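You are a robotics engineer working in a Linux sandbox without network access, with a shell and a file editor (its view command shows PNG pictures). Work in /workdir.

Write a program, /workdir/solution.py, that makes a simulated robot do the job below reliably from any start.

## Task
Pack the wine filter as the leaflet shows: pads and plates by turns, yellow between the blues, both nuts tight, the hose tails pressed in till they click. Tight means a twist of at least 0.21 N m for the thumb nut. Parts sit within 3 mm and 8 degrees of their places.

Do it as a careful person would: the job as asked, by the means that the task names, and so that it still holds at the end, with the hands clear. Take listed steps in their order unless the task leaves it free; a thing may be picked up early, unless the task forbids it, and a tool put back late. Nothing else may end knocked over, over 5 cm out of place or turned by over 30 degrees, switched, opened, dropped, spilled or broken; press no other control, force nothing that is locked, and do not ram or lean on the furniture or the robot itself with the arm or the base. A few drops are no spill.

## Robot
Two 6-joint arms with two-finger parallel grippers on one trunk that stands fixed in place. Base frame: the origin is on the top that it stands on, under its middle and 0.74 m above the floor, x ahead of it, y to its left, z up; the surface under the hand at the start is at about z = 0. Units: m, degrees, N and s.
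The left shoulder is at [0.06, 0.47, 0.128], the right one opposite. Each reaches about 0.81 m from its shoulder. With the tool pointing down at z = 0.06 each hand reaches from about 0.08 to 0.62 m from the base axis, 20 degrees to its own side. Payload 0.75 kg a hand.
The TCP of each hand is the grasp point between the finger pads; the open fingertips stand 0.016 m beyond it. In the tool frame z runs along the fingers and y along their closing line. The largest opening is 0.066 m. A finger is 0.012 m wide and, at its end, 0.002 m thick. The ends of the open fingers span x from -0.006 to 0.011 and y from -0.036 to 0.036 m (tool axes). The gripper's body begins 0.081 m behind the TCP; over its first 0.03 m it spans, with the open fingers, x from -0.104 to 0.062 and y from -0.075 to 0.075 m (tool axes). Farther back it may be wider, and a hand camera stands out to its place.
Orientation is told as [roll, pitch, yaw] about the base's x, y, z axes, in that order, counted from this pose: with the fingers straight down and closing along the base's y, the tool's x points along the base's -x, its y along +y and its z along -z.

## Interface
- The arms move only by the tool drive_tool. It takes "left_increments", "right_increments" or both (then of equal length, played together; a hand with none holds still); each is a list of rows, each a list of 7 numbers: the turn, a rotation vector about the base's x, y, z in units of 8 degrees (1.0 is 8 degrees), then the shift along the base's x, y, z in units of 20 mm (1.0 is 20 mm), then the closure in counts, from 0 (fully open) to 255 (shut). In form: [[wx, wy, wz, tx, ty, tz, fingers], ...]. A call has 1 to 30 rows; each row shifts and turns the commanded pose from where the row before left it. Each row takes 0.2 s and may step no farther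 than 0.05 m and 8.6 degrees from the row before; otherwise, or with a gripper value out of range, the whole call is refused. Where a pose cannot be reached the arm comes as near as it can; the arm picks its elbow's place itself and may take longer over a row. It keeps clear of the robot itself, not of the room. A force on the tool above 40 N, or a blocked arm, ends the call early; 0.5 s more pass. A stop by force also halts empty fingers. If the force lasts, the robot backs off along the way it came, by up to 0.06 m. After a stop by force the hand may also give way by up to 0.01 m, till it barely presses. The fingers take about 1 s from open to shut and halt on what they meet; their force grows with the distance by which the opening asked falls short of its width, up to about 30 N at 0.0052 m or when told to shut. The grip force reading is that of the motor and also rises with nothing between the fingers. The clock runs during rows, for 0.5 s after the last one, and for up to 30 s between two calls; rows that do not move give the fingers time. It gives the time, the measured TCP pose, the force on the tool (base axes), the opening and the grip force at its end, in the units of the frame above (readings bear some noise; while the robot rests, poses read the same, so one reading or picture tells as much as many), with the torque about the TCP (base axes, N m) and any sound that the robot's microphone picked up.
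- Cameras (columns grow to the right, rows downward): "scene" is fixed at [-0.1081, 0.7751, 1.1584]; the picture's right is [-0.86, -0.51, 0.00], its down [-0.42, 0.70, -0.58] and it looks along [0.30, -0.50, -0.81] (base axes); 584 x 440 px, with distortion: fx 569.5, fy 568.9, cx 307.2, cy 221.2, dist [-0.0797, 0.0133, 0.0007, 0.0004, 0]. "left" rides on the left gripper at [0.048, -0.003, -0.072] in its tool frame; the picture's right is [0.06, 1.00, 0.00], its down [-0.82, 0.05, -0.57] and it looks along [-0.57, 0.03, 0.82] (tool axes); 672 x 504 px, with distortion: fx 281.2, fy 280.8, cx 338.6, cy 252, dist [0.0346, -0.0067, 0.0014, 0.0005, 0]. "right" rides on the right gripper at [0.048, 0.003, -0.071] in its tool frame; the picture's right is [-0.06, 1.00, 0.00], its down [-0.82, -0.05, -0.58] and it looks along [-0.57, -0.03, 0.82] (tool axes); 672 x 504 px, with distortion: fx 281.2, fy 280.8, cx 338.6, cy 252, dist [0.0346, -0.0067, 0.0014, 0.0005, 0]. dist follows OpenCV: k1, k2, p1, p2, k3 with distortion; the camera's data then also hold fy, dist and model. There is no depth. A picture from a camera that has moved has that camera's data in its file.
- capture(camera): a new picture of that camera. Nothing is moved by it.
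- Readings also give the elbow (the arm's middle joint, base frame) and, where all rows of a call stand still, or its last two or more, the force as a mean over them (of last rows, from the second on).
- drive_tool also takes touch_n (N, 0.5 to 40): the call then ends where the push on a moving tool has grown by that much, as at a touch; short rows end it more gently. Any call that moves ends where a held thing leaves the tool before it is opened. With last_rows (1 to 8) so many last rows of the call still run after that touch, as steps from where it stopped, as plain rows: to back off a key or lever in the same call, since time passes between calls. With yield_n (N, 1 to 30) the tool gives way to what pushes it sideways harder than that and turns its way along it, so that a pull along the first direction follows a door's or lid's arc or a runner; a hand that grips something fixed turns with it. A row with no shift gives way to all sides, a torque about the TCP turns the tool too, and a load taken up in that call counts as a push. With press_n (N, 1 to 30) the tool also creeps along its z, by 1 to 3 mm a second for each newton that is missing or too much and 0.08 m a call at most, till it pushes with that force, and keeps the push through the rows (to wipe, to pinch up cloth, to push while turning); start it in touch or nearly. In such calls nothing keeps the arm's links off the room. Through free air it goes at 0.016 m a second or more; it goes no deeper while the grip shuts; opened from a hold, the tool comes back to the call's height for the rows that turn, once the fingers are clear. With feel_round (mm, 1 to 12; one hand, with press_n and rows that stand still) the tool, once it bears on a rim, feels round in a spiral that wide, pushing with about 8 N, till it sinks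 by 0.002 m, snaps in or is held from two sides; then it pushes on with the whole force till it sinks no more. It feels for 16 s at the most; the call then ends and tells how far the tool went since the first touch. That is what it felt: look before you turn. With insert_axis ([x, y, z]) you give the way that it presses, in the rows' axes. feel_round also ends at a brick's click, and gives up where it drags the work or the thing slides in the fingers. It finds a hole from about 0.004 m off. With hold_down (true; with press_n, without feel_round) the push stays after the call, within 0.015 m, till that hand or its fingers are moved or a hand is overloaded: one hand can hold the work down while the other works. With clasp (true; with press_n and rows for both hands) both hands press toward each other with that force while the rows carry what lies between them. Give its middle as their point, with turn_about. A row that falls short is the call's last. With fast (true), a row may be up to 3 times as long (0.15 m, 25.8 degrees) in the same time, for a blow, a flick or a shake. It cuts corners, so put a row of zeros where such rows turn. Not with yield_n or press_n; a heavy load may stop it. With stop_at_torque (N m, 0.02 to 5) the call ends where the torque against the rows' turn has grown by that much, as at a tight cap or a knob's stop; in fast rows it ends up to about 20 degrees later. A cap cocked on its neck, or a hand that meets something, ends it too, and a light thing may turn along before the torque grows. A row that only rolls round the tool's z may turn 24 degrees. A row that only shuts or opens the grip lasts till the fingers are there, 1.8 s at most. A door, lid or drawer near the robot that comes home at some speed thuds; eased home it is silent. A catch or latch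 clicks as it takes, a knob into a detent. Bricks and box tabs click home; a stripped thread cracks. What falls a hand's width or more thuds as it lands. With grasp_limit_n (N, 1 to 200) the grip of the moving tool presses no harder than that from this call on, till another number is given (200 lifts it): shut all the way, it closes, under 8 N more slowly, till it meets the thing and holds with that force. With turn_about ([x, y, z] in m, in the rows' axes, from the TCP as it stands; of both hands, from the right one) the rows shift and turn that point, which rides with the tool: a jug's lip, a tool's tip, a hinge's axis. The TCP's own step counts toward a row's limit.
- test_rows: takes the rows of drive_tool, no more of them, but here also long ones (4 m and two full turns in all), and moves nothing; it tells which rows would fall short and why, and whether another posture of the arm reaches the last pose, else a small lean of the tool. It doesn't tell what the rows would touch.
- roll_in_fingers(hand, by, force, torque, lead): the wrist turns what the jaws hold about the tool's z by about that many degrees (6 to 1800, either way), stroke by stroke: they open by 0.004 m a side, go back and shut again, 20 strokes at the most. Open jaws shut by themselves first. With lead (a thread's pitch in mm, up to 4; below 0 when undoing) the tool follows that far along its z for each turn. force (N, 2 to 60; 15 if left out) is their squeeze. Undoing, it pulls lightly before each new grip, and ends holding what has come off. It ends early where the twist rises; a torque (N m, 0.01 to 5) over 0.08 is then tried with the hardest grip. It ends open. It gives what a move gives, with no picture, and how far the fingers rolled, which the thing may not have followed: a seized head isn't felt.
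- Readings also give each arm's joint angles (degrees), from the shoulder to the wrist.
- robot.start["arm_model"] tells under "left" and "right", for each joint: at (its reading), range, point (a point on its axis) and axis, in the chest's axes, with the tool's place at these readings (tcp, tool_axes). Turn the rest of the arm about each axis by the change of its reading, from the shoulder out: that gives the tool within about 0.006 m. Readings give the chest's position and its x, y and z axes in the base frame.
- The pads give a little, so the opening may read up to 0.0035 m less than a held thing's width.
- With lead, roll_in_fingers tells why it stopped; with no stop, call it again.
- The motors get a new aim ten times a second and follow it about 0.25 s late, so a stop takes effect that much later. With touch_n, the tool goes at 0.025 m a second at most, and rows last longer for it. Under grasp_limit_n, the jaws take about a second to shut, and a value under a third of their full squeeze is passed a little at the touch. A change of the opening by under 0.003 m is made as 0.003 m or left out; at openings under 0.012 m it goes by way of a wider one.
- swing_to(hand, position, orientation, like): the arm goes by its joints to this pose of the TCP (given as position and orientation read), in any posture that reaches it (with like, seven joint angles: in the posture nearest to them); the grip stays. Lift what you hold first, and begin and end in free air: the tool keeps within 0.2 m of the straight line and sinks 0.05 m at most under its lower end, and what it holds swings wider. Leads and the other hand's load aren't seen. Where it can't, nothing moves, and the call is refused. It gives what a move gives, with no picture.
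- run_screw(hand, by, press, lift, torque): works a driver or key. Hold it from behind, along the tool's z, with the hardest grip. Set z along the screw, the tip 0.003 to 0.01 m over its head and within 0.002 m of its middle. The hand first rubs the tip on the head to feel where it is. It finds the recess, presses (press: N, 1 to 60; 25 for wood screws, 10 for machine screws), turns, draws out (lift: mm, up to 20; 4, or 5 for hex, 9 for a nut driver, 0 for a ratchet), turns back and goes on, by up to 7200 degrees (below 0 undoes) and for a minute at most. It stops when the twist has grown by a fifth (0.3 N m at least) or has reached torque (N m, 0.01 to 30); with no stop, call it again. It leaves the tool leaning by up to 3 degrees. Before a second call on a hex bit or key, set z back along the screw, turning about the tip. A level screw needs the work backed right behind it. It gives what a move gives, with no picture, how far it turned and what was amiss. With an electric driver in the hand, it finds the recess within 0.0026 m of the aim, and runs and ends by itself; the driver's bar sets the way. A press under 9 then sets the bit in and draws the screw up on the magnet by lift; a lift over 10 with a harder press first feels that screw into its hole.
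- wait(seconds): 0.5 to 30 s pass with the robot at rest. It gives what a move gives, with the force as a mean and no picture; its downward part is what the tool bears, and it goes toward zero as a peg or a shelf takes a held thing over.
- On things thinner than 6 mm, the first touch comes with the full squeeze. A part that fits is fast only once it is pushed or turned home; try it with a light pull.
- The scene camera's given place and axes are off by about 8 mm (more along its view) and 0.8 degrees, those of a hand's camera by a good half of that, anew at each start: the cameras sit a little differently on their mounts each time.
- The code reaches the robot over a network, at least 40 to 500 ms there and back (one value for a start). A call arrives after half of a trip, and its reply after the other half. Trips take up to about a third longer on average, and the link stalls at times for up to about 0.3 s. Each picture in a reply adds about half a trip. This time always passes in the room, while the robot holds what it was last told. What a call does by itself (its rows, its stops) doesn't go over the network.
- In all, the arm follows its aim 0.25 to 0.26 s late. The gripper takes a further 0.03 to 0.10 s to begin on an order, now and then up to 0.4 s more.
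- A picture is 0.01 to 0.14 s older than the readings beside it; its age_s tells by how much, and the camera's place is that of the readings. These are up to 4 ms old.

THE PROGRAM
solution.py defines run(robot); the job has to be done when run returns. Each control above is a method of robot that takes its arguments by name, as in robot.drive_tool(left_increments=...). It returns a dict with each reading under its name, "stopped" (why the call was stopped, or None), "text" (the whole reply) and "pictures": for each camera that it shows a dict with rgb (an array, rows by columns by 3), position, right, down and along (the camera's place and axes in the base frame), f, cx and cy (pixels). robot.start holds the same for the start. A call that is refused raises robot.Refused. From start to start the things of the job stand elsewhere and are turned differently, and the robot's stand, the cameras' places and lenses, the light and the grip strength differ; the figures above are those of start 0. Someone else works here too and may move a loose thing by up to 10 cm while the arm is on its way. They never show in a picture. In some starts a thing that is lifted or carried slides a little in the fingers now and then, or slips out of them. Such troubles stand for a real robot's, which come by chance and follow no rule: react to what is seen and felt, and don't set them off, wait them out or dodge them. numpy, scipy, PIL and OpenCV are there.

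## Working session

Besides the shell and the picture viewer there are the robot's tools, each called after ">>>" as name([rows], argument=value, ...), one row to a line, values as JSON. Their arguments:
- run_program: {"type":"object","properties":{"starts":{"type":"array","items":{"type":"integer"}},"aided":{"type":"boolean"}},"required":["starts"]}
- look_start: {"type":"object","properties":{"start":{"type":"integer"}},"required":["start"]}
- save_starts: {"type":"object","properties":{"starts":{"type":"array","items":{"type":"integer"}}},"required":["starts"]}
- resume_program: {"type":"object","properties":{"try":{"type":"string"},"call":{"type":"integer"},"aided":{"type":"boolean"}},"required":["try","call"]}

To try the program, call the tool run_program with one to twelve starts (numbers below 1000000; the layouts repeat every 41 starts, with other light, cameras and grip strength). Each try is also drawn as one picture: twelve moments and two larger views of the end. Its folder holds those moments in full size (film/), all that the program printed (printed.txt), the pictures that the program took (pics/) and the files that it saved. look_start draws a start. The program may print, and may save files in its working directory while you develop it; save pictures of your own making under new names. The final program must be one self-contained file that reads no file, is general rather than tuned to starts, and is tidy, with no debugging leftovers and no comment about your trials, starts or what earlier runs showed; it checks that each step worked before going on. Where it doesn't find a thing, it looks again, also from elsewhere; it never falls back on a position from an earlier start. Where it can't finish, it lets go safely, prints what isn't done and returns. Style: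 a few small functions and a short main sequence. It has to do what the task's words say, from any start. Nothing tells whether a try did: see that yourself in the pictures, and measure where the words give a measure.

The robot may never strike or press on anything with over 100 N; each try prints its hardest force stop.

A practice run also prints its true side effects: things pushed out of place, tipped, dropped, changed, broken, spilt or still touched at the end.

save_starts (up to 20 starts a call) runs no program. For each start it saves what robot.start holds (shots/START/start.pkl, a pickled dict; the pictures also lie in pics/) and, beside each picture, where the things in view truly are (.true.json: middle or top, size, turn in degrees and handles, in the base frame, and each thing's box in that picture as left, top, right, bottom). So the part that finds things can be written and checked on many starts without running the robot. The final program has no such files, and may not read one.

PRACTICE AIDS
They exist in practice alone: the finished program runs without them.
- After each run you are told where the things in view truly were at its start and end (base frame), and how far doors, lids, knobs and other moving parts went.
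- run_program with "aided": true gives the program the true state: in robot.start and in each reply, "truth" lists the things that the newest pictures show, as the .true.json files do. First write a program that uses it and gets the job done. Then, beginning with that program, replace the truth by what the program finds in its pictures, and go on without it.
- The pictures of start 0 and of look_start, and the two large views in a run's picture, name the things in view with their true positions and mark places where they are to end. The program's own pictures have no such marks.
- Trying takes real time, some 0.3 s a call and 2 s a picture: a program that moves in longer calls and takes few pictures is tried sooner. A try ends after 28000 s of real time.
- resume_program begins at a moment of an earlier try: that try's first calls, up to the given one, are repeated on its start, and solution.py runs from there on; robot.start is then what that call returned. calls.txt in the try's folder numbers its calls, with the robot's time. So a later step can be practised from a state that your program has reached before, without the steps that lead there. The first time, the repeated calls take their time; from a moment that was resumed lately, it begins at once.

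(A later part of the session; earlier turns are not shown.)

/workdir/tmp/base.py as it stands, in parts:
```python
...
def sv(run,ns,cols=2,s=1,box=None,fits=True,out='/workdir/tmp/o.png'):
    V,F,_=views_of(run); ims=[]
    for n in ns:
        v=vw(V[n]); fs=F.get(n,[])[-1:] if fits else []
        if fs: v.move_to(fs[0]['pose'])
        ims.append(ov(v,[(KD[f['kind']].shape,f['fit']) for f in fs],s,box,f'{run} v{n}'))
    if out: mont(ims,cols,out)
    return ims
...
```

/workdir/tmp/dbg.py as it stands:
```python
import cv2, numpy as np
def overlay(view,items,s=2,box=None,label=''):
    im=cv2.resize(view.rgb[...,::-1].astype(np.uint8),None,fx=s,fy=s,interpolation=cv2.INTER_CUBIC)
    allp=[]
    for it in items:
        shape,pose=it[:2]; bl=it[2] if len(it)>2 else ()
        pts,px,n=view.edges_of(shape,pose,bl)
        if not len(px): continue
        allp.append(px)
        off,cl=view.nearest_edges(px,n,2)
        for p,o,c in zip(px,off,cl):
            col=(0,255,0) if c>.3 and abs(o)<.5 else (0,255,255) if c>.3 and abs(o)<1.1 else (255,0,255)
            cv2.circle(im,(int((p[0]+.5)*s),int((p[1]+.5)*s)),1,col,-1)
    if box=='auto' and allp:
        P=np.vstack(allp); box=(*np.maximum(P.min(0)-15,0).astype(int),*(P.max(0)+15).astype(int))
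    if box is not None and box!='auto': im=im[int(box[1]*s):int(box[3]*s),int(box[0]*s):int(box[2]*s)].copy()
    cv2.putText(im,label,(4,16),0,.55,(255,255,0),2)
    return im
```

```bash
cd /workdir; cat src/e_bench.py; cat tmp/base.py; cat tmp/x_log.py; cat mk.sh
```

```text
# ---------------------------------------------------------------- the bench: both arms and what they know

# A seat is a part's place along and above the filter (mm), and the height at which the part meets its rod or socket.
Seat = namedtuple("Seat", "kind x z mouth")
Plan = namedtuple("Plan", "arm grip place goal")
# The sights that an arm takes of the filter: the hand's turn (degrees), its place along the filter (mm), its distance.
FILTER_SIGHTS = (0, 0, 0.18), (75, 50, 0.14), (0, 72, 0.1), (0, -50, 0.1), (-90, -50, 0.14), (-90, 0, 0.09)
# The spots from which the hands' cameras cover the table.
SPOTS = [shift(x, side * y) for side in (1, -1)
         for x, y in ((0.2, 0.08), (0.33, 0.08), (0.12, 0.3), (0.25, 0.3), (0.38, 0.3), (0.5, 0.33))]


class Bench:
    def __init__(self, robot):
        self.arms = [Arm(robot, "left"), Arm(robot, "right")]
        self.arm, self.filter = self.arms[0], None
        self.hints = {kind.name: [] for kind in KINDS}
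        self.obstacles = POLE.points

    def place_of(self, seat):
        return self.filter @ shift(seat.x * MM, 0, seat.z * MM)

    def add_obstacle(self, kind, place):
        self.obstacles = np.r_[self.obstacles, carry(place, kind.shape.outline(np.ones(3))[:, :3])]

    def clear(self, pose, width=WIDEST):
        """Whether the hand has room at the pose."""
        points = carry(inv(pose), self.obstacles)
        return not (carry(pose, GRIPPER.points)[:, 2].min() < 12 * MM or GRIPPER.contains(points, 5 * MM)
                    or finger_bodies(width).contains(points, MM))

    def travel(self, arm, goal):
        """Takes a hand to a pose, over the top of everything and in front of the leaflet, with the other one aside."""
        for other in self.arms:
            if other is not arm and goal is not arm.home and apart(other.pose, other.home) > 0.04:
                self.travel(other, other.home)
        height = self.obstacles[len(POLE.points):, 2].max(initial=ROD_TOP * MM) + 0.05
        front = (arm.pose if self.filter is None else self.filter)[0, 3] + 0.06
        stops = [arm.drawn_in(pose_of(pose[:3, :3], (min(pose[0, 3], front), pose[1, 3], max(pose[2, 3], height))))
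                 for pose in (arm.pose, goal)]
        short = (abs(twist(arm.pose, goal)) < doubt(12, 12, 20, 1000)).all()
        self.arm = arm
        arm.move(*() if short else stops, arm.drawn_in(goal))

    def look_at(self, place, distance, arms=()):
        """A picture from the nearest hand that can get over the place, or None."""
        for arm in sorted(arms or self.arms, key=lambda arm: arm.distance(place)):
            pose = arm.vantage(place, distance)
            if pose is not None and self.clear(pose):
                with contextlib.suppress(Trouble):
                    self.travel(arm, pose)
                return arm.look()
        return None

    def search(self, kind, near, arms=()):
        """A picture of a loose thing and its fit. Pictures at hand come first; doubts get a closer look."""
        hints = self.hints[kind.name]
        for yaw, spot in itertools.product((0, 60, -60), [near, *sorted(SPOTS, key=lambda spot: apart(spot, near))]):
            hints.sort(key=lambda hint: -apart(hint[1], near))
            while hints:
                view, guess = hints.pop()
                found = self.loose(view, kind, guess, 0.66)
                if found:
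                    hints[:] = [hint for hint in hints if apart(hint[1], found.pose) > (10 + 0.8 * kind.width) * MM]
                unsure = found and (found.support < 0.8 or found.count < 60 or tilt(found.pose) > 8 * DEG)
                if unsure and kind is not FILTER:
                    over_leaflet = np.clip(1.5 * (found.pose - self.filter)[0, 3], 0.08 if kind.round else 0.16, 0.26)
                    view = self.look_at(level(*found.pose[:2, 3], 0.02, yaw * DEG), over_leaflet)
                    found = view and self.loose(view, kind, found.pose, 0.66 if kind.round else 0.72)
                if found:
                    return view, found
            view = self.look_at(level(*spot[:2, 3], 0.03, yaw * DEG), 0.26, arms)
            for other in KINDS if view else ():
                if (other is FILTER) == (kind is FILTER):
                    self.hints[other.name] += [(view, guess) for guess in guesses(view, other)]
        raise Trouble(f"no {kind.name} is to be seen")

    def loose(self, view, kind, guess, least):
        """Locates a thing, but takes neither leaflet nor filter for a part, nor the pressure plate for a pad."""
        on_leaflet = kind.round and (guess - self.filter)[0, 3] > 0.11
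        found = None if on_leaflet else locate(view, kind, guess, 0.6 if kind is PRESSURE else least)
        if not found or kind is FILTER:
            return found
        local = inv(self.filter) @ found.pose
        over_filter = (abs(local[:2, 3]) < (0.1, 0.04)).all()
        if over_filter and (kind.round or abs(wrapped(heading(local), np.pi)) < 5 * DEG):
            return None
        mixed_up = kind in (PAD, PRESSURE) and has_sockets(view, kind, found.pose) != (kind is PRESSURE)
        return None if mixed_up else found

    def calibrate(self, arm):
        """Shows the filter to the arm from several sides. The first arm also settles where the filter stands."""
        self.hints[FILTER.name].clear()
        view, sight = self.search(FILTER, shift(arm.pose[0, 3]) if self.filter is None else self.filter, [arm])
        if self.filter is None:
            self.filter = level(*sight.pose[:2, 3], 0, heading(sight.pose) % np.pi)
        if sight.pose[:3, 0] @ self.filter[:3, 0] < 0:
            sight = sight._replace(pose=sight.pose @ turn("z", np.pi))
        arm.learn(view, sight, self.filter)
        for yaw, x, distance in FILTER_SIGHTS:
            aim = self.filter @ level(arm.sign * x * MM, -0.02 * (yaw == 0), 0.05, (arm.sign * yaw - 90) * DEG)
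            view = self.look_at(aim, distance, [arm])
            sight = view and identify(view, FILTER, self.filter, doubt(2, 2.5, 6, 6), 0.6)
            if sight:
                arm.learn(view, sight, self.filter)
        if len(arm.sightings) < 4:
            raise Trouble(f"the {arm.side} hand could not see the filter well")
        if arm is self.arms[0]:
            self.filter = inv(arm.stand) @ self.filter
            arm.adjust(self.filter)
            self.add_obstacle(FILTER, self.filter)

    def plans(self, kind, place, goal, yaw=0, offset=0, rise=0.025):
        """The hands and grips that reach a part at both poses: upright ones near the yaw or offset (mm) come first."""
        def usable(arm, hand):
            hand = kept_above(hand, 0, kind.width)
            return arm.true.reaches(shift(z=rise) @ hand) and arm.true.reaches(hand) and self.clear(hand, opening(kind))

        options = []
        for arm in sorted(self.arms, key=lambda arm: max(arm.distance(place), arm.distance(goal))):
            starts = alike(kind, place, yaw if kind.round else arm.sign * np.pi / 2)[:3]
            ways = (range(-84, 85, 12), [0]) if kind.round else (range(0, 49, 8), range(-60, 61, 15))
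            for start, lean, along in itertools.product(starts, *ways):
                grip = grip_on(kind, lean, along)
                cost = np.hypot(tilt(start @ grip @ DOWN) / DEG, lean) + abs(along - offset)
                options.append((round(cost), arm, grip, start))
        for _, arm, grip, start in sorted(options, key=lambda option: option[0]):
            if usable(arm, start @ grip):
                ends = alike(kind, goal, 0 if kind.round else heading(start))
                yield from itertools.islice((Plan(arm, grip, start, end) for end in ends if usable(arm, end @ grip)), 1)


def opening(kind):
    return min(kind.width + 14, WIDEST)


def grip_on(kind, lean=0, along=0):
    """The tool's pose on a part, leaning by so many degrees and so many mm from its middle."""
    return (shift(along * MM, 0, (kind.fingertips + 5) * MM) @ turn("y", lean * DEG) @ DOWN
            @ shift(0 if kind is NUT else -FINGER_X * MM, 0, (5 - FINGER_END) * MM))


def alike(kind, pose, yaw):
    """Poses in which the part looks the same and lies level across; those that head nearest to the yaw come first."""
    if not kind.round:
        angles = 0, np.pi
    elif tilt(pose) < DEG:
        angles = np.radians(range(0, 360, 15)) + yaw - heading(pose)
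    else:
        angles = np.radians([0, 180]) + np.arctan2(pose[2, 1], pose[2, 0])
    return sorted((pose @ turn("z", angle) for angle in angles), key=lambda pose: abs(wrapped(heading(pose) - yaw)))


def kept_above(pose, floor, width):
    """The tool's pose, raised if need be till its fingertips are above a height."""
    return shift(z=max(0, floor + MM / 2 - carry(pose, finger_edges(width).points)[:, 2].min())) @ pose


def levelled(kind, pose):
    """The pose without a tilt that is too small to be believed."""
    middle = shift(z=kind.thickness / 2 * MM)
    upright = level(*(pose @ middle)[:3, 3], heading(pose)) @ inv(middle)
    return upright if tilt(pose) < (8 if kind.round else 3) * DEG else pose


import sys,time,glob,os; sys.path.insert(0,'/workdir/tmp')
from lib import *
from mont import *
from dbg import *
exec(compile(''.join(open(f).read() for f in sorted(glob.glob('/workdir/src/[a-m]_*.py'))),'src','exec'))
np.set_printoptions(suppress=True,precision=2,linewidth=160)
def load(run):
    V=[]
    for f in sorted(glob.glob(f'/workdir/runs/{run}/views*.pkl'),key=lambda f:int(f.split('views')[-1][:-4])): V+=pickle.load(open(f,'rb'))
    return V
def view_of(d): return View(dict(d,rgb=cv2.imdecode(d['png'],1)),d['pose'],d['blockers'])
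KD={k.name:k for k in KINDS}
def show(d,s=1,box=None,label=''):
    v=view_of(d); sh=KD[d['kind']].shape if 'kind' in d else FILTER.shape if 'top' in d else None
    return overlay(v,[(sh,d['fit'])] if sh and d.get('fit') is not None else [],s,box,label+' '+d['tag'])
def scan(V,make,values,sp=None):
    sp=doubt(1,1,2,2) if sp is None else sp
    vs=[view_of(d) for d in V]
    print(' '.join(f'{x:g}:{np.mean([refine([v],make(x),d["fit"],d["fit"],sp,reaches=(3,2,2,2)).support for v,d in zip(vs,V)]):.3f}' for x in values))
def scan_fixed(V,make,values):
    vs=[view_of(d) for d in V]; o=[]
    for x in values:
        m=[matches([v],make(x),d['fit'],2,()) for v,d in zip(vs,V)]
        off=np.concatenate([a[1] for a in m]); cl=np.concatenate([a[2] for a in m])
        o.append(f'{x:g}:{np.mean(np.minimum(2*cl,1)*np.exp(-off**2)):.2f}')
    print(*o)
def optimise(V,make,p,names,rounds=4,sp=None):
    """Gauss-Newton on shape parameters with free pose per view"""
    sp=doubt(2,2,5,5) if sp is None else sp
    vs=[view_of(d) if 'png' in d else d['view'] for d in V]; poses=[d['fit'] for d in V]; p=dict(p)
    for it in range(rounds):
        H=np.eye(len(names))/3**2; g=np.zeros(len(names)); sup=[]
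        S=make(**p); Sd=[make(**{**p,n:p[n]+1e-3}) for n in names]
        for i,v in enumerate(vs):
            f=refine([v],S,poses[i],poses[i],sp,reaches=(3,2,2)); poses[i]=T=f.pose; sup.append(f.support)
            eye=carry(inv(T),v.pose[:3,3]); E=S.outline(eye); pts=carry(T,E[:,:3]); seen=v.sees(pts,S.solids_at(T))
            P,px,n=v.edges_of(S,T); off,cl=v.nearest_edges(px,n,3 if it<2 else 2); A=v.slopes(P,n,T[:3,3])
            B=np.array([((v.project(carry(T,s.outline(eye)[:,:3]))[seen]-px)*n).sum(1)/1e-3 if len(s.outline(eye))==len(E) else 0*off for s in Sd]).T
            w=cl/(1+(off/(2 if it<2 else 1))**2)**2
            Hi=inv((A.T*w)@A+np.diag(sp**-2.)); C=(B.T*w)@A
            H+=(B.T*w)@B-C@Hi@C.T; g+=(B.T*w)@off-C@Hi@((A.T*w)@off)
        d=np.linalg.solve(H,g)
        for n,x in zip(names,d): p[n]+=x
        print(round(np.mean(sup),3),{n:round(float(p[n]),2) for n in names})
    print('sd',np.sqrt(np.diag(inv(H)))); return p,poses

class Fake:
    def __init__(s,start): s.start=start
def start_views(n):
    S=pickle.load(open(f'/workdir/shots/{n}/start.pkl','rb')); out=[]; th={}
    for c in('scene','left','right'):
        for t in json.load(open(f'/workdir/shots/{n}/pics/000_{c}.true.json'))['things']: th[t['name'],tuple(t['centre'])]=t
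    for h in('left','right'):
        p=S['pictures'][h]; out.append(View(p,camera_pose(p),finger_bodies(66).solids_at(Tread(S,h))))
    return out,list(th.values()),S
def tpose(t): return level(*t['centre'][:2],t['foot_top_z'][0],t['yaw']*DEG)

def views_of(run):
    V={};F={};S=[]; f=open(f'/workdir/runs/{run}/views.pk','rb')
    while True:
        try: t,n,d=pickle.load(f)
        except Exception: break
        if t=='view': V[n]=d
        elif t=='fit': F.setdefault(n,[]).append(d)
        else: S.append((n,d))
    return V,F,S
def vw(d): return View(dict(d,rgb=cv2.imdecode(d['jpg'],1)[...,::-1]),d['pose'],d['blockers'],d['wood'])
def ov(view,items,s=1,box=None,label=''):
    im=cv2.resize(view.rgb[...,::-1].astype(np.uint8),None,fx=s,fy=s,interpolation=cv2.INTER_CUBIC)
    for shape,pose in items:
        pts,px,n=view.edges_of(shape,pose)
        if not len(px): continue
        off,cl=view.nearest_edges(px,n,2)
        for p,o,c in zip(px,off,cl):
            cv2.circle(im,(int((p[0]+.5)*s),int((p[1]+.5)*s)),1,(0,255,0) if c>.3 and abs(o)<.5 else (0,255,255) if c>.3 and abs(o)<1.1 else (255,0,255),-1)
    if box is not None: im=im[int(box[1]*s):int(box[3]*s),int(box[0]*s):int(box[2]*s)].copy()
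    cv2.putText(im,label,(4,16),0,.55,(255,255,0),2); return im
def sv(run,ns,cols=2,s=1,box=None,fits=True,out='/workdir/tmp/o.png'):
    V,F,_=views_of(run); ims=[]
    for n in ns:
        v=vw(V[n]); fs=F.get(n,[])[-1:] if fits else []
        if fs: v.move_to(fs[0]['pose'])
        ims.append(ov(v,[(KD[f['kind']].shape,f['fit']) for f in fs],s,box,f'{run} v{n}'))
    if out: mont(ims,cols,out)
    return ims
def restore(b,st):
    b.filter,b.obstacles=st['filter'],st['obstacles']
    for a,d in zip(b.arms,st['arms']): a.__dict__.update({k:Linkage(*v) if k in('told','true') else v for k,v in d.items()})


# ================= development logging
import pickle, time, sys
np.set_printoptions(suppress=True,precision=2,linewidth=170)
def fmt(t): return '['+' '.join(f'{v:.1f}' for v in t[:3]/DEG)+' | '+' '.join(f'{v:.1f}' for v in t[3:]/MM)+']'
def pf(p): return f'({p[0,3]/MM:.1f} {p[1,3]/MM:.1f} {p[2,3]/MM:.1f} h{heading(p)/DEG:.0f} t{tilt(p)/DEG:.1f})'
LOG=open('log.txt','w'); N=dict(calls=0,t=0,views=0); BENCH=[]
def log(*a): _print(f"{N['calls']:4d} {N['t']:6.0f}",*a,file=LOG,flush=True)
_print=print
def print(*a): _print(f"[{N['calls']}]",*a); log('PRINT',*a)
class Spy:
    def __init__(s,r): s.r=r; s.start=r.start; s.Refused=r.Refused
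    def __getattr__(s,name):
        def call(**kw):
            rep=getattr(s.r,name)(**kw); N['calls']+=1; N['t']=rep.get('time_s',N['t'])
            if rep.get('stopped') or rep.get('heard'): log('  REPLY',rep.get('stopped'),'heard',rep.get('heard'))
            if rep.get('heard') and 'snap' not in str(rep['heard']): print('heard',rep['heard'])
            N['truth']=rep.get('truth') or N.get('truth')
            return rep
        return call
def wrap(owner,name,after=None,before=None):
    f=owner[name] if isinstance(owner,dict) else getattr(owner,name)
    @functools.wraps(f)
    def g(*a,**k):
        if before: before(*a,**k)
        r=f(*a,**k)
        if after: after(r,*a,**k)
        return r
    owner.__setitem__(name,g) if isinstance(owner,dict) else setattr(owner,name,g)
    return g
import os; os.makedirs('v',exist_ok=True)
VF=open('views.pk','wb')
def _look(v,arm):
    v.n=N['views']; N['views']+=1
    pickle.dump(('view',v.n,dict(jpg=cv2.imencode('.jpg',v.rgb.astype(np.uint8)[...,::-1],[1,93])[1],f=v.focal[0],fy=v.focal[1],cx=v.centre[0],cy=v.centre[1],dist=v.dist,pose=v.pose,blockers=v.blockers,wood=v.wood,tool=arm.pose,mount=arm.mount,side=arm.side,truth=N.get('truth'),call=N['calls'])),VF); VF.flush()
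wrap(Arm,'look',_look)
def _fit(r,view,shape,guess,spread):
    k=next((k for k in KINDS if k.shape is shape),None)
    if k and hasattr(view,'n'):
        who=sys._getframe(2).f_code.co_name; who=sys._getframe(3).f_code.co_name if who in('identify','<genexpr>') else who
        if who=='locate': return
        log(f'  v{view.n}',who,k.name.split()[-1],pf(r.pose),'d',fmt(twist(guess,r.pose)),f's{r.support:.2f} n{r.count:.0f}')
        pickle.dump(('fit',view.n,dict(kind=k.name,fit=r.pose,guess=guess,spread=spread,pose=view.pose,who=who,support=r.support)),VF)
G=globals(); wrap(G,'fit',_fit)
def _locate(r,view,k,guess,least):
    if r:
        log(f'  v{view.n} search',k.name.split()[-1],pf(r.pose),'d',fmt(twist(guess,r.pose)),f's{r.support:.2f} n{r.count:.0f}')
        pickle.dump(('fit',view.n,dict(kind=k.name,fit=r.pose,guess=guess,spread=ROUGH,pose=view.pose,who='search',support=r.support)),VF)
wrap(G,'locate',_locate)
def _plan(r): log('  plan',r.arm.side,'lean',round(np.arctan2(-r.grip[0,2],-r.grip[2,2])/DEG),'x',round(r.grip[0,3]/MM),pf(r.place),pf(r.goal))
wrap(G,'pick',before=lambda b,k,p:_plan(p)); wrap(G,'take_hold',lambda r,*a:_plan(r))
wrap(Bench,'calibrate',lambda r,b,a:log('  errors',a.side,a.errors[:9]/DEG,a.errors[9:12]/MM,pf(a.stand),'filter',pf(b.filter)))
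wrap(Arm,'roll',lambda r,a,d,s,**k:log(f'  roll {d:.0f} j6 {a.joints[5]/DEG:.0f} m {a.moment[2]:.2f} f',a.force,f'w{a.width:.1f}',pf(a.pose)) if a.closure==255 else 0)
wrap(Arm,'wiggle_to',lambda r,a,p:log('  wiggled',fmt(twist(p,a.pose)),a.force))
wrap(Arm,'settle',lambda r,a,p,t:log('  UNSETTLED',fmt(twist(p,a.pose)),a.force) if (abs(twist(p,a.pose))>t).any() else 0)
wrap(Arm,'open_to',lambda r,a,w,f=0:log(f'  shut {a.width:.1f}',a.force) if w==0 else 0)
wrap(G,'pick',lambda r,b,k,p:log('  picked',fmt(twist(inv(p.grip),r))))
def snapshot(b,i):
    pickle.dump(('state',N['calls'],dict(step=i,filter=b.filter,obstacles=b.obstacles,arm=b.arms.index(b.arm),arms=[{k:(tuple(v) if isinstance(v,Linkage) else v) for k,v in a.__dict__.items() if k!='robot'} for a in b.arms])),VF); VF.flush()
def _step(i,f):
    @functools.wraps(f)
    def g(b,s): log('STEP',i,f.__name__,s.kind.name,s.x,f'real {time.time()-T0:.0f}'); snapshot(b,i); return f(b,s)
    return g
T0=time.time()
_persist=persist; _n=[0]
def persist(b,f,s):
    i=_n[0]; _n[0]+=1; log('STEP',i,f.__name__,s.kind.name,s.x,f'real {time.time()-T0:.0f}'); snapshot(b,i); return _persist(b,f,s)
_run=run
def run(robot): _run(Spy(robot))
#!/bin/bash
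# usage: mk.sh extra files...
cd /workdir; cat src/[a-m]_*.py "$@" > solution.py; python3 -m py_compile solution.py && wc -l solution.py
```

```bash
cd /workdir; export OMP_NUM_THREADS=1; python3 -c "
exec(open('tmp/base.py').read())
sv('036_start4124',[62,63,64,65,66,67],3,1)
"; sed -n 235,260p runs/036_start4124/calls.txt | cut -c1-300
```

```text
235 457.6 s drive_tool
236 459.1 s drive_tool
237 464.2 s drive_tool
238 464.4 s capture
239 466.4 s drive_tool
240 467.5 s drive_tool
241 473.2 s drive_tool
242 473.3 s capture
243 475.1 s drive_tool
244 476.2 s drive_tool
245 477.3 s drive_tool
246 478.4 s drive_tool
247 479.5 s drive_tool
248 485.3 s drive_tool
249 485.5 s capture
250 487.6 s drive_tool
251 489.3 s drive_tool
252 489.4 s capture
253 495.1 s drive_tool
254 495.3 s capture
255 498.8 s drive_tool
256 498.9 s capture
257 502.2 s drive_tool
258 502.4 s capture
259 504.7 s drive_tool
260 504.9 s capture
```

View /workdir/tmp/o.png

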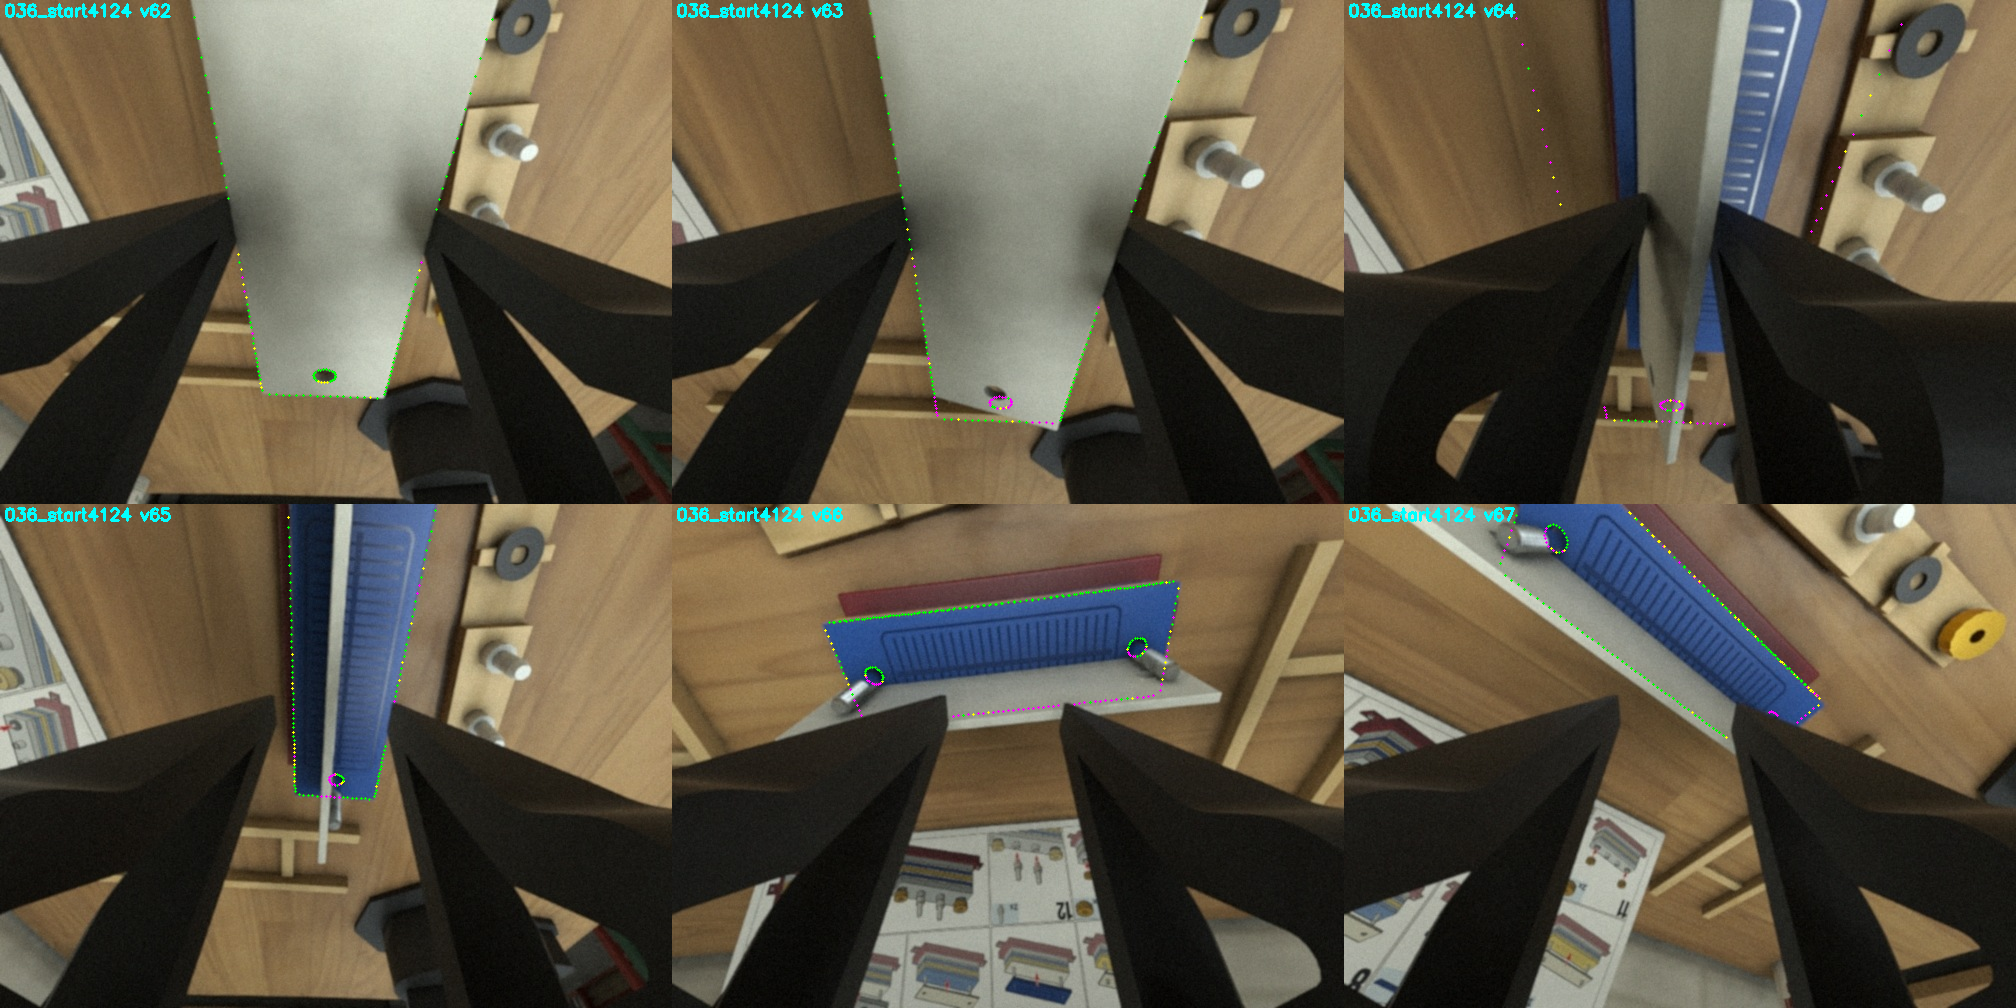

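```bash
cd /workdir; cat src/d_arm.py; cat src/c_vision2.py
```

```text
# ---------------------------------------------------------------- arms

JOINTS = [0, 1, 3, 4, 5, 6]
ROW_UNITS = np.repeat([8 * DEG, 20 * MM], 3)
WIDEST = 66
STRAIGHT_ELBOW = 14 * DEG
STILL = np.zeros(6)


class Linkage(namedtuple("Linkage", "rest limits pivots axes tool")):
    """The geometry of an arm."""

    def forward(self, joints):
        """The tool's pose, and the twist that each joint gives it."""
        pose, axes, pivots = np.eye(4), [], []
        for axis, pivot, angle in zip(self.axes, self.pivots, joints - self.rest):
            axes.append(pose[:3, :3] @ axis)
            pivots.append(carry(pose, pivot))
            rotation = cv2.Rodrigues(axis * angle)[0]
            pose = pose @ pose_of(rotation, pivot - rotation @ pivot)
        pose = pose @ self.tool
        return pose, np.c_[axes, np.cross(axes, pose[:3, 3] - pivots)].T

    def inverse(self, pose, joints):
        for _ in range(25):
            reached, rates = self.forward(joints)
            step = np.linalg.solve(rates.T @ rates + 1e-5 * np.eye(6), rates.T @ twist(reached, pose))
            joints = joints + step / max(1, 2 * abs(step[:5]).max())
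            joints[2] = max(joints[2], STRAIGHT_ELBOW)
            if norm(step) < 1e-5:
                break
        return joints

    def posture(self, pose):
        return wrapped(self.inverse(pose, self.rest)).clip(*self.limits.T)

    def stretch(self, pose):
        """The distance from the shoulder to the wrist."""
        return norm(carry(pose @ inv(self.tool), self.pivots[4]) - self.pivots[1])

    def reaches(self, pose):
        """Whether the arm gets to the pose without standing straight, meeting its own foot or a joint's end."""
        to_foot = norm((carry(pose, HAND_ROOM.points) - self.pivots[0])[:, :2], axis=1).min()
        if not 0.218 < self.stretch(pose) < 0.594 or to_foot < 0.115:
            return False
        joints = self.posture(pose)
        room = np.minimum(joints - self.limits[:, 0], self.limits[:, 1] - joints)
        return norm(twist(self.forward(joints)[0], pose)) < MM and min(room.min(), joints[4]) > 9 * DEG

    def path(self, start, end, pace):
        """Postures, a row apart, that take the tool straight from one posture to another."""
        first = self.forward(start)[0]
        way = twist(first, self.forward(end)[0])
        if abs(end[5] - start[5]) > 100 * DEG:
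            middle = (start + end) / 2
            middle = self.inverse(pose_of(self.forward(middle)[0][:3, :3], first[:3, 3] + way[3:] / 2), middle)
            return self.path(start, middle, pace) + self.path(middle, end, pace)
        count = 1 + int(max(norm(way[:3]) / (5 * DEG), norm(way[3:]) / (24 * MM)) / pace)
        postures = [self.inverse(nudged(first, way * part), start + (end - start) * part)
                    for part in np.linspace(0, 1, count + 1)]
        return [joints for before, after in zip(postures, postures[1:])
                for joints in np.linspace(before, after, 2 + int(abs(after - before)[:5].max() / (9 * DEG)))[1:]]

    def friction(self, joints):
        """The band within which the joints' commands may lie off them without moving them."""
        reach = norm((self.forward(joints)[0][:3, 3] - self.pivots[1])[:2])
        return -np.array([0.12, 3 * reach, 0.3, 0.1, 0.1, 0.1]) * DEG, np.array([0.12, 0.1, 0.3, 0.1, 0.1, 0.1]) * DEG

    def corrected(self, offsets, stand):
        return self._replace(rest=self.rest - offsets, pivots=carry(stand, self.pivots),
                             axes=self.axes @ stand[:3, :3].T, tool=stand @ self.tool)


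class Arm:
    """An arm that makes up for its joints' friction and learns its errors from sights of the filter."""

    # Likely sizes of the errors: the joints' zeros, the camera's mount, the arm's stand.
    ERRORS = np.r_[np.array([1.5, 0.7, 0.7, 3, 3, 2]) * DEG, doubt(0.5, 0.5, 1, 0.5), 2 * DEG, 0.02, 0.02]

    def __init__(self, robot, side):
        self.robot, self.side, self.sign = robot, side, 1 if side == "left" else -1
        model, chest = robot.start["arm_model"][side], np.array(robot.start["chest position"])
        at, limits, pivots, axes = (np.array(model[key])[JOINTS] for key in ("at", "range", "point", "axis"))
        self.told = self.true = Linkage(at * DEG, limits * DEG, pivots + chest, axes / norm(axes, axis=1)[:, None],
                                        pose_of(squared_up(np.transpose(model["tool_axes"])), model["tcp"] + chest))
        self.slack, self.closure, self.sounds = np.zeros(6), 0, ""
        self.errors, self.stand, self.sightings = 0 * self.ERRORS, np.eye(4), []
        self.home = shift(0.27, self.sign * 0.38, 0.2) @ DOWN
        self.note(robot.start)
        picture = robot.start["pictures"][side]
        self.told_mount = inv(self.pose) @ camera_pose(picture)
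        self.mount = self.first_mount = true_mount(View(picture, self.told_mount), self.width)
        self.wood = table_tint(View(picture, self.pose @ self.mount, finger_bodies(self.width).solids_at(self.pose)))

    @property
    def pose(self):
        return self.true.forward(self.joints)[0]

    def note(self, reply):
        position, angles, joints, width, self.force, self.moment = (np.array(reply[f"{self.side}_{key}"]) for key in (
            "position", "orientation", "joint angles", "grip_width", "wrist_force", "moment"))
        pose = pose_of(Rotation.from_euler("xyz", angles * DEG).as_matrix(), position) @ DOWN
        self.joints, self.width = self.told.inverse(pose, joints[JOINTS] * DEG), float(width) / MM
        self.sounds += str(reply.get("heard", ""))

    def look(self):
        picture = self.robot.capture(camera=self.side)["pictures"][self.side]
        self.joints = self.told.inverse(camera_pose(picture) @ inv(self.told_mount), self.joints)
        return View(picture, self.pose @ self.mount, finger_bodies(self.width).solids_at(self.pose), self.wood)

    def learn(self, view, sight, place):
        """Corrects the arm's errors by a sight of the filter, which stands fixed at a place."""
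        play = lever(place[:3, 3] - self.pose[:3, 3]) * doubt(0.1, 0.1, 0.25, 0.25)
        weight = inv(4 * sight.covariance + play @ play.T)
        self.sightings.append((self.joints, inv(view.pose) @ sight.pose, weight))
        self.adjust(place)

    def adjust(self, place):
        for outlier in (1e9, 50, 20, 20):
            knowledge, pull = np.diag(self.ERRORS ** -2), -self.errors / self.ERRORS ** 2
            for joints, seen, weight in self.sightings:
                pose, rates = self.true.forward(joints)
                miss = twist(pose @ self.mount @ seen, place)
                rates = np.c_[lever(place[:3, 3] - pose[:3, 3]) @ np.c_[rates, np.kron(np.eye(2), pose[:3, :3])],
                              lever(place[:3, 3])[:, 2:5]]
                weighted = rates.T @ weight / (1 + miss @ weight @ miss / outlier)
                knowledge, pull = knowledge + weighted @ rates, pull + weighted @ miss
            self.errors = self.errors + np.linalg.solve(knowledge, pull)
            self.stand = level(*self.errors[13:], 0, self.errors[12])
            self.true = self.told.corrected(self.errors[:6], self.stand)
            self.mount = nudged(np.eye(4), self.errors[6:12]) @ self.first_mount

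    def distance(self, place):
        return norm(place[:2, 3] - self.true.pivots[1][:2])

    def bearing(self, place):
        return np.arctan2(*(place[:3, 3] - self.true.pivots[1])[1::-1])

    def holds(self, kind):
        return self.closure == 255 and -4 < self.width - kind.width < 2

    def drive(self, steps, **options):
        """Plays twists as rows, and tells why the call was stopped, if it was."""
        rows = [[*map(float, step / ROW_UNITS), self.closure] for step in [*steps, STILL]]
        reply = self.robot.drive_tool(**{f"{self.side}_increments": rows}, **options)
        self.note(reply)
        if "measured one" in str(reply["stopped"]):
            self.slack = np.zeros(6)
        return reply["stopped"]

    def open_to(self, width, force=200):
        self.closure = int(round(255 * np.clip(1 - width / WIDEST, 0, 1)))
        self.drive([STILL] * 2, grasp_limit_n=force)

    def ease(self):
        """Takes back the commands' lead, which would make the hand creep upward when it is shaken."""
        self.drive([twist(self.told.forward(self.joints + self.slack)[0], self.told.forward(self.joints)[0])])
        self.slack = np.zeros(6)

    def roll(self, degrees, step, **options):
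        """Turns the wrist alone, clockwise as seen along the fingers, by so many degrees a row at most."""
        count = 1 + int(abs(degrees) / step)
        axis = self.told.forward(self.joints + self.slack)[0][:3, 2]
        return self.drive([np.r_[axis * degrees * DEG / count, 0, 0, 0]] * count, **options)

    def follow(self, path):
        """Runs through postures, leading each joint by as much as its friction holds it back."""
        aim, steps = self.told.forward(self.joints + self.slack)[0], []
        for before, joints in zip([self.joints, *path], path):
            self.slack = np.clip(self.slack + 8 * (joints - before), *self.told.friction(joints))
            step = twist(aim, self.told.forward(joints + self.slack)[0])
            parts = 1 + int(max(norm(step[:3]) / (8 * DEG), norm(step[3:]) / 0.045))
            aim, steps = nudged(aim, step), steps + [step / parts] * parts
        for first in range(0, len(steps), 29):
            stopped = self.drive(steps[first:first + 29])
            if stopped:
                raise Trouble(stopped)

    def move(self, *poses, pace=1.0):
        postures = [self.joints, *map(self.true.posture, poses)]
        self.follow(sum((self.true.path(*ends, pace) for ends in zip(postures, postures[1:])), []))

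    def settle(self, pose, tolerance):
        """Moves to the pose again and again, till the jerky joints rest near enough or the hand bears on something."""
        for _ in range(8):
            if (abs(twist(self.pose, pose)) < tolerance).all():
                break
            self.move(pose)
            if self.force[2] > 13 and self.pose[2, 3] > pose[2, 3]:
                break

    def wiggle_to(self, pose):
        """Goes slowly to the pose while the wrist circles a little, so that a hole finds its rod."""
        part, phase = np.arange(1, 25) / 24, np.arange(1, 25) * 2 * np.pi / 7
        circles = np.c_[np.zeros((24, 3)), np.sin(phase), np.cos(phase), 0.7 * np.sin(0.61 * phase)]
        size = 0.45 * DEG * np.minimum(3 * part, 8 * (1 - part)).clip(max=1)
        way = self.true.inverse(pose, self.joints) - self.joints
        self.follow(list(self.joints + np.outer(part, way) + size[:, None] * circles))

    def drawn_in(self, pose):
        """The pose, shifted toward the shoulder till it is within reach."""
        inward = self.true.pivots[1][:2] - pose[:2, 3]
        poses = [shift(*inward * part) @ pose for part in np.arange(0, 0.4, 0.01)]
        return next((pose for pose in poses if self.true.stretch(pose) < 0.6), pose)

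    def vantage(self, place, distance):
        """A pose, as upright as can be reached, from which the tool points at a place and has its heading."""
        away = self.bearing(place)
        poses = [level(*place[:3, 3], away) @ turn("y", -lean * DEG) @ turn("z", heading(place) - away) @ DOWN
                 @ shift(z=-distance) for lean in range(0, 70, 10)]
        return next(filter(self.true.reaches, poses), None)


# ---------------------------------------------------------------- finding things in a picture

ROUGH = doubt(3, 4, 8, 8)


def table_grid(cell, height):
    xs, ys = np.arange(-0.05, 0.8, cell), np.arange(-0.62, 0.68, cell)
    return np.stack(np.broadcast_arrays(xs, ys[:, None], height), axis=-1)


def table_tint(view):
    points = table_grid(0.02, 0)[:, :27].reshape(-1, 3)
    return np.median(sampled(view.tint, view.project(points[None, view.sees(points)]))[0], axis=0)[:2]


def coloured(view, kind, shade=0.0):
    """The pixels that have the kind's colour, or would have it but for so much shade."""
    wood = view.tint[(abs(view.tint[..., :2] - view.wood) < 0.08).all(axis=2)]
    tint = view.tint - np.float32([*view.wood, np.median(np.r_[wood[:, 2], 4.7])])
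    least, most = np.array(COLOURS[kind.colour], float)
    return cv2.inRange(tint, least - (0, 0, shade), most) / np.float32(255)


def footprint(outline, margin=4):
    """A filter that gives a patch's share of an outline, less its share of the band around it."""
    half = int(abs(outline).max()) + margin + 1
    inside = np.zeros((2 * half + 1,) * 2, np.float32)
    cv2.fillConvexPoly(inside, cv2.convexHull(np.int32(outline + half + 0.5)), 1)
    band = cv2.dilate(inside, cv2.getStructuringElement(cv2.MORPH_ELLIPSE, (2 * margin + 1,) * 2)) - inside
    return inside / inside.sum() - band / band.sum()


def guesses(view, kind):
    """The poses at which the picture shows a patch of the kind's colour and outline."""
    outline, cell, height = kind.shape.points, (2 if kind.round else 3) * MM, 0 if kind is FILTER else 11 * MM
    grid = table_grid(cell, height + np.median(outline[:, 2]))
    pixels = view.project(grid)
    plan = sampled(coloured(view, kind), pixels) * view.inside(pixels)
    yaws = np.arange(0, 1 if kind.round else 180, 7.5) * DEG
    outlines = [carry(turn("z", yaw), outline)[:, :2] / cell for yaw in yaws]
    scores = np.dstack([cv2.filter2D(plan, -1, footprint(turned)) for turned in outlines])
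    best = scores.max(axis=2) * (norm(grid - view.pose[:3, 3], axis=2) < 0.52)
    for _ in range(8):
        spot = np.unravel_index(best.argmax(), best.shape)
        if best[spot] < (0.15 if kind is FILTER else 0.4 if kind.round else 0.6):
            break
        yield level(*grid[spot][:2], height, yaws[scores[spot].argmax()])
        best[norm(grid - grid[spot], axis=2) < kind.width * MM] = 0


def identify(view, kind, guess, spread, least=0.55):
    """The fit of the kind's shape near the guess, or None if the edges or the colour there are not its own."""
    found = fit(view, kind.shape, guess, spread)
    sight = carry(inv(found.pose), view.pose[:3, 3])
    mere_line = kind is WASHER and sight[2] < 0.5 * norm(sight)
    if found.support < least or found.count < (25 if kind.round else 80) or mere_line:
        return None
    patch = np.zeros(view.rgb.shape[:2], np.uint8)
    cv2.fillConvexPoly(patch, cv2.convexHull(np.int32(view.edges_of(kind.shape, found.pose)[1])), 1)
    return found if coloured(view, kind, 0.6)[patch > 0].mean() > (0.05 if kind is FILTER else 0.45) else None


def has_sockets(view, kind, pose):
    """Whether a plate's top is marked where the pressure plate has its sockets; a pad is plain there."""
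    pixels = view.project(carry(pose @ shift(z=(kind.thickness - PRESSURE.thickness) * MM), SOCKETS.points))
    return np.median(norm(sampled(view.grain, pixels[None])[0], axis=1)) > 0.42


def locate(view, kind, guess, least):
    """Identifies a loose thing. A round one that does not suit the guess well is also tried tipped and lying."""
    fits = [identify(view, kind, guess, ROUGH, least)]
    if kind.round and not (fits[0] and fits[0].support > 0.75 and tilt(guess) < 8 * DEG):
        eye, middle = view.pose[:3, 3], shift(z=kind.thickness / 2 * MM)
        sight = (guess @ middle)[:3, 3] - eye
        centre = eye + sight * (13 * MM - eye[2]) / sight[2]
        for yaw, tip in itertools.product(range(0, 360, 36), (35, 80)):
            tipped = level(*centre, yaw * DEG) @ turn("y", tip * DEG) @ inv(middle)
            found = identify(view, kind, tipped, doubt(12, 13, 6, 5), least + 0.05)
            fits += [found] if found and found.count > 50 else []
    return max(filter(None, fits), default=None,
               key=lambda found: found.support ** 2 * found.count * (1 if tilt(found.pose) < 8 * DEG else 0.6))
```

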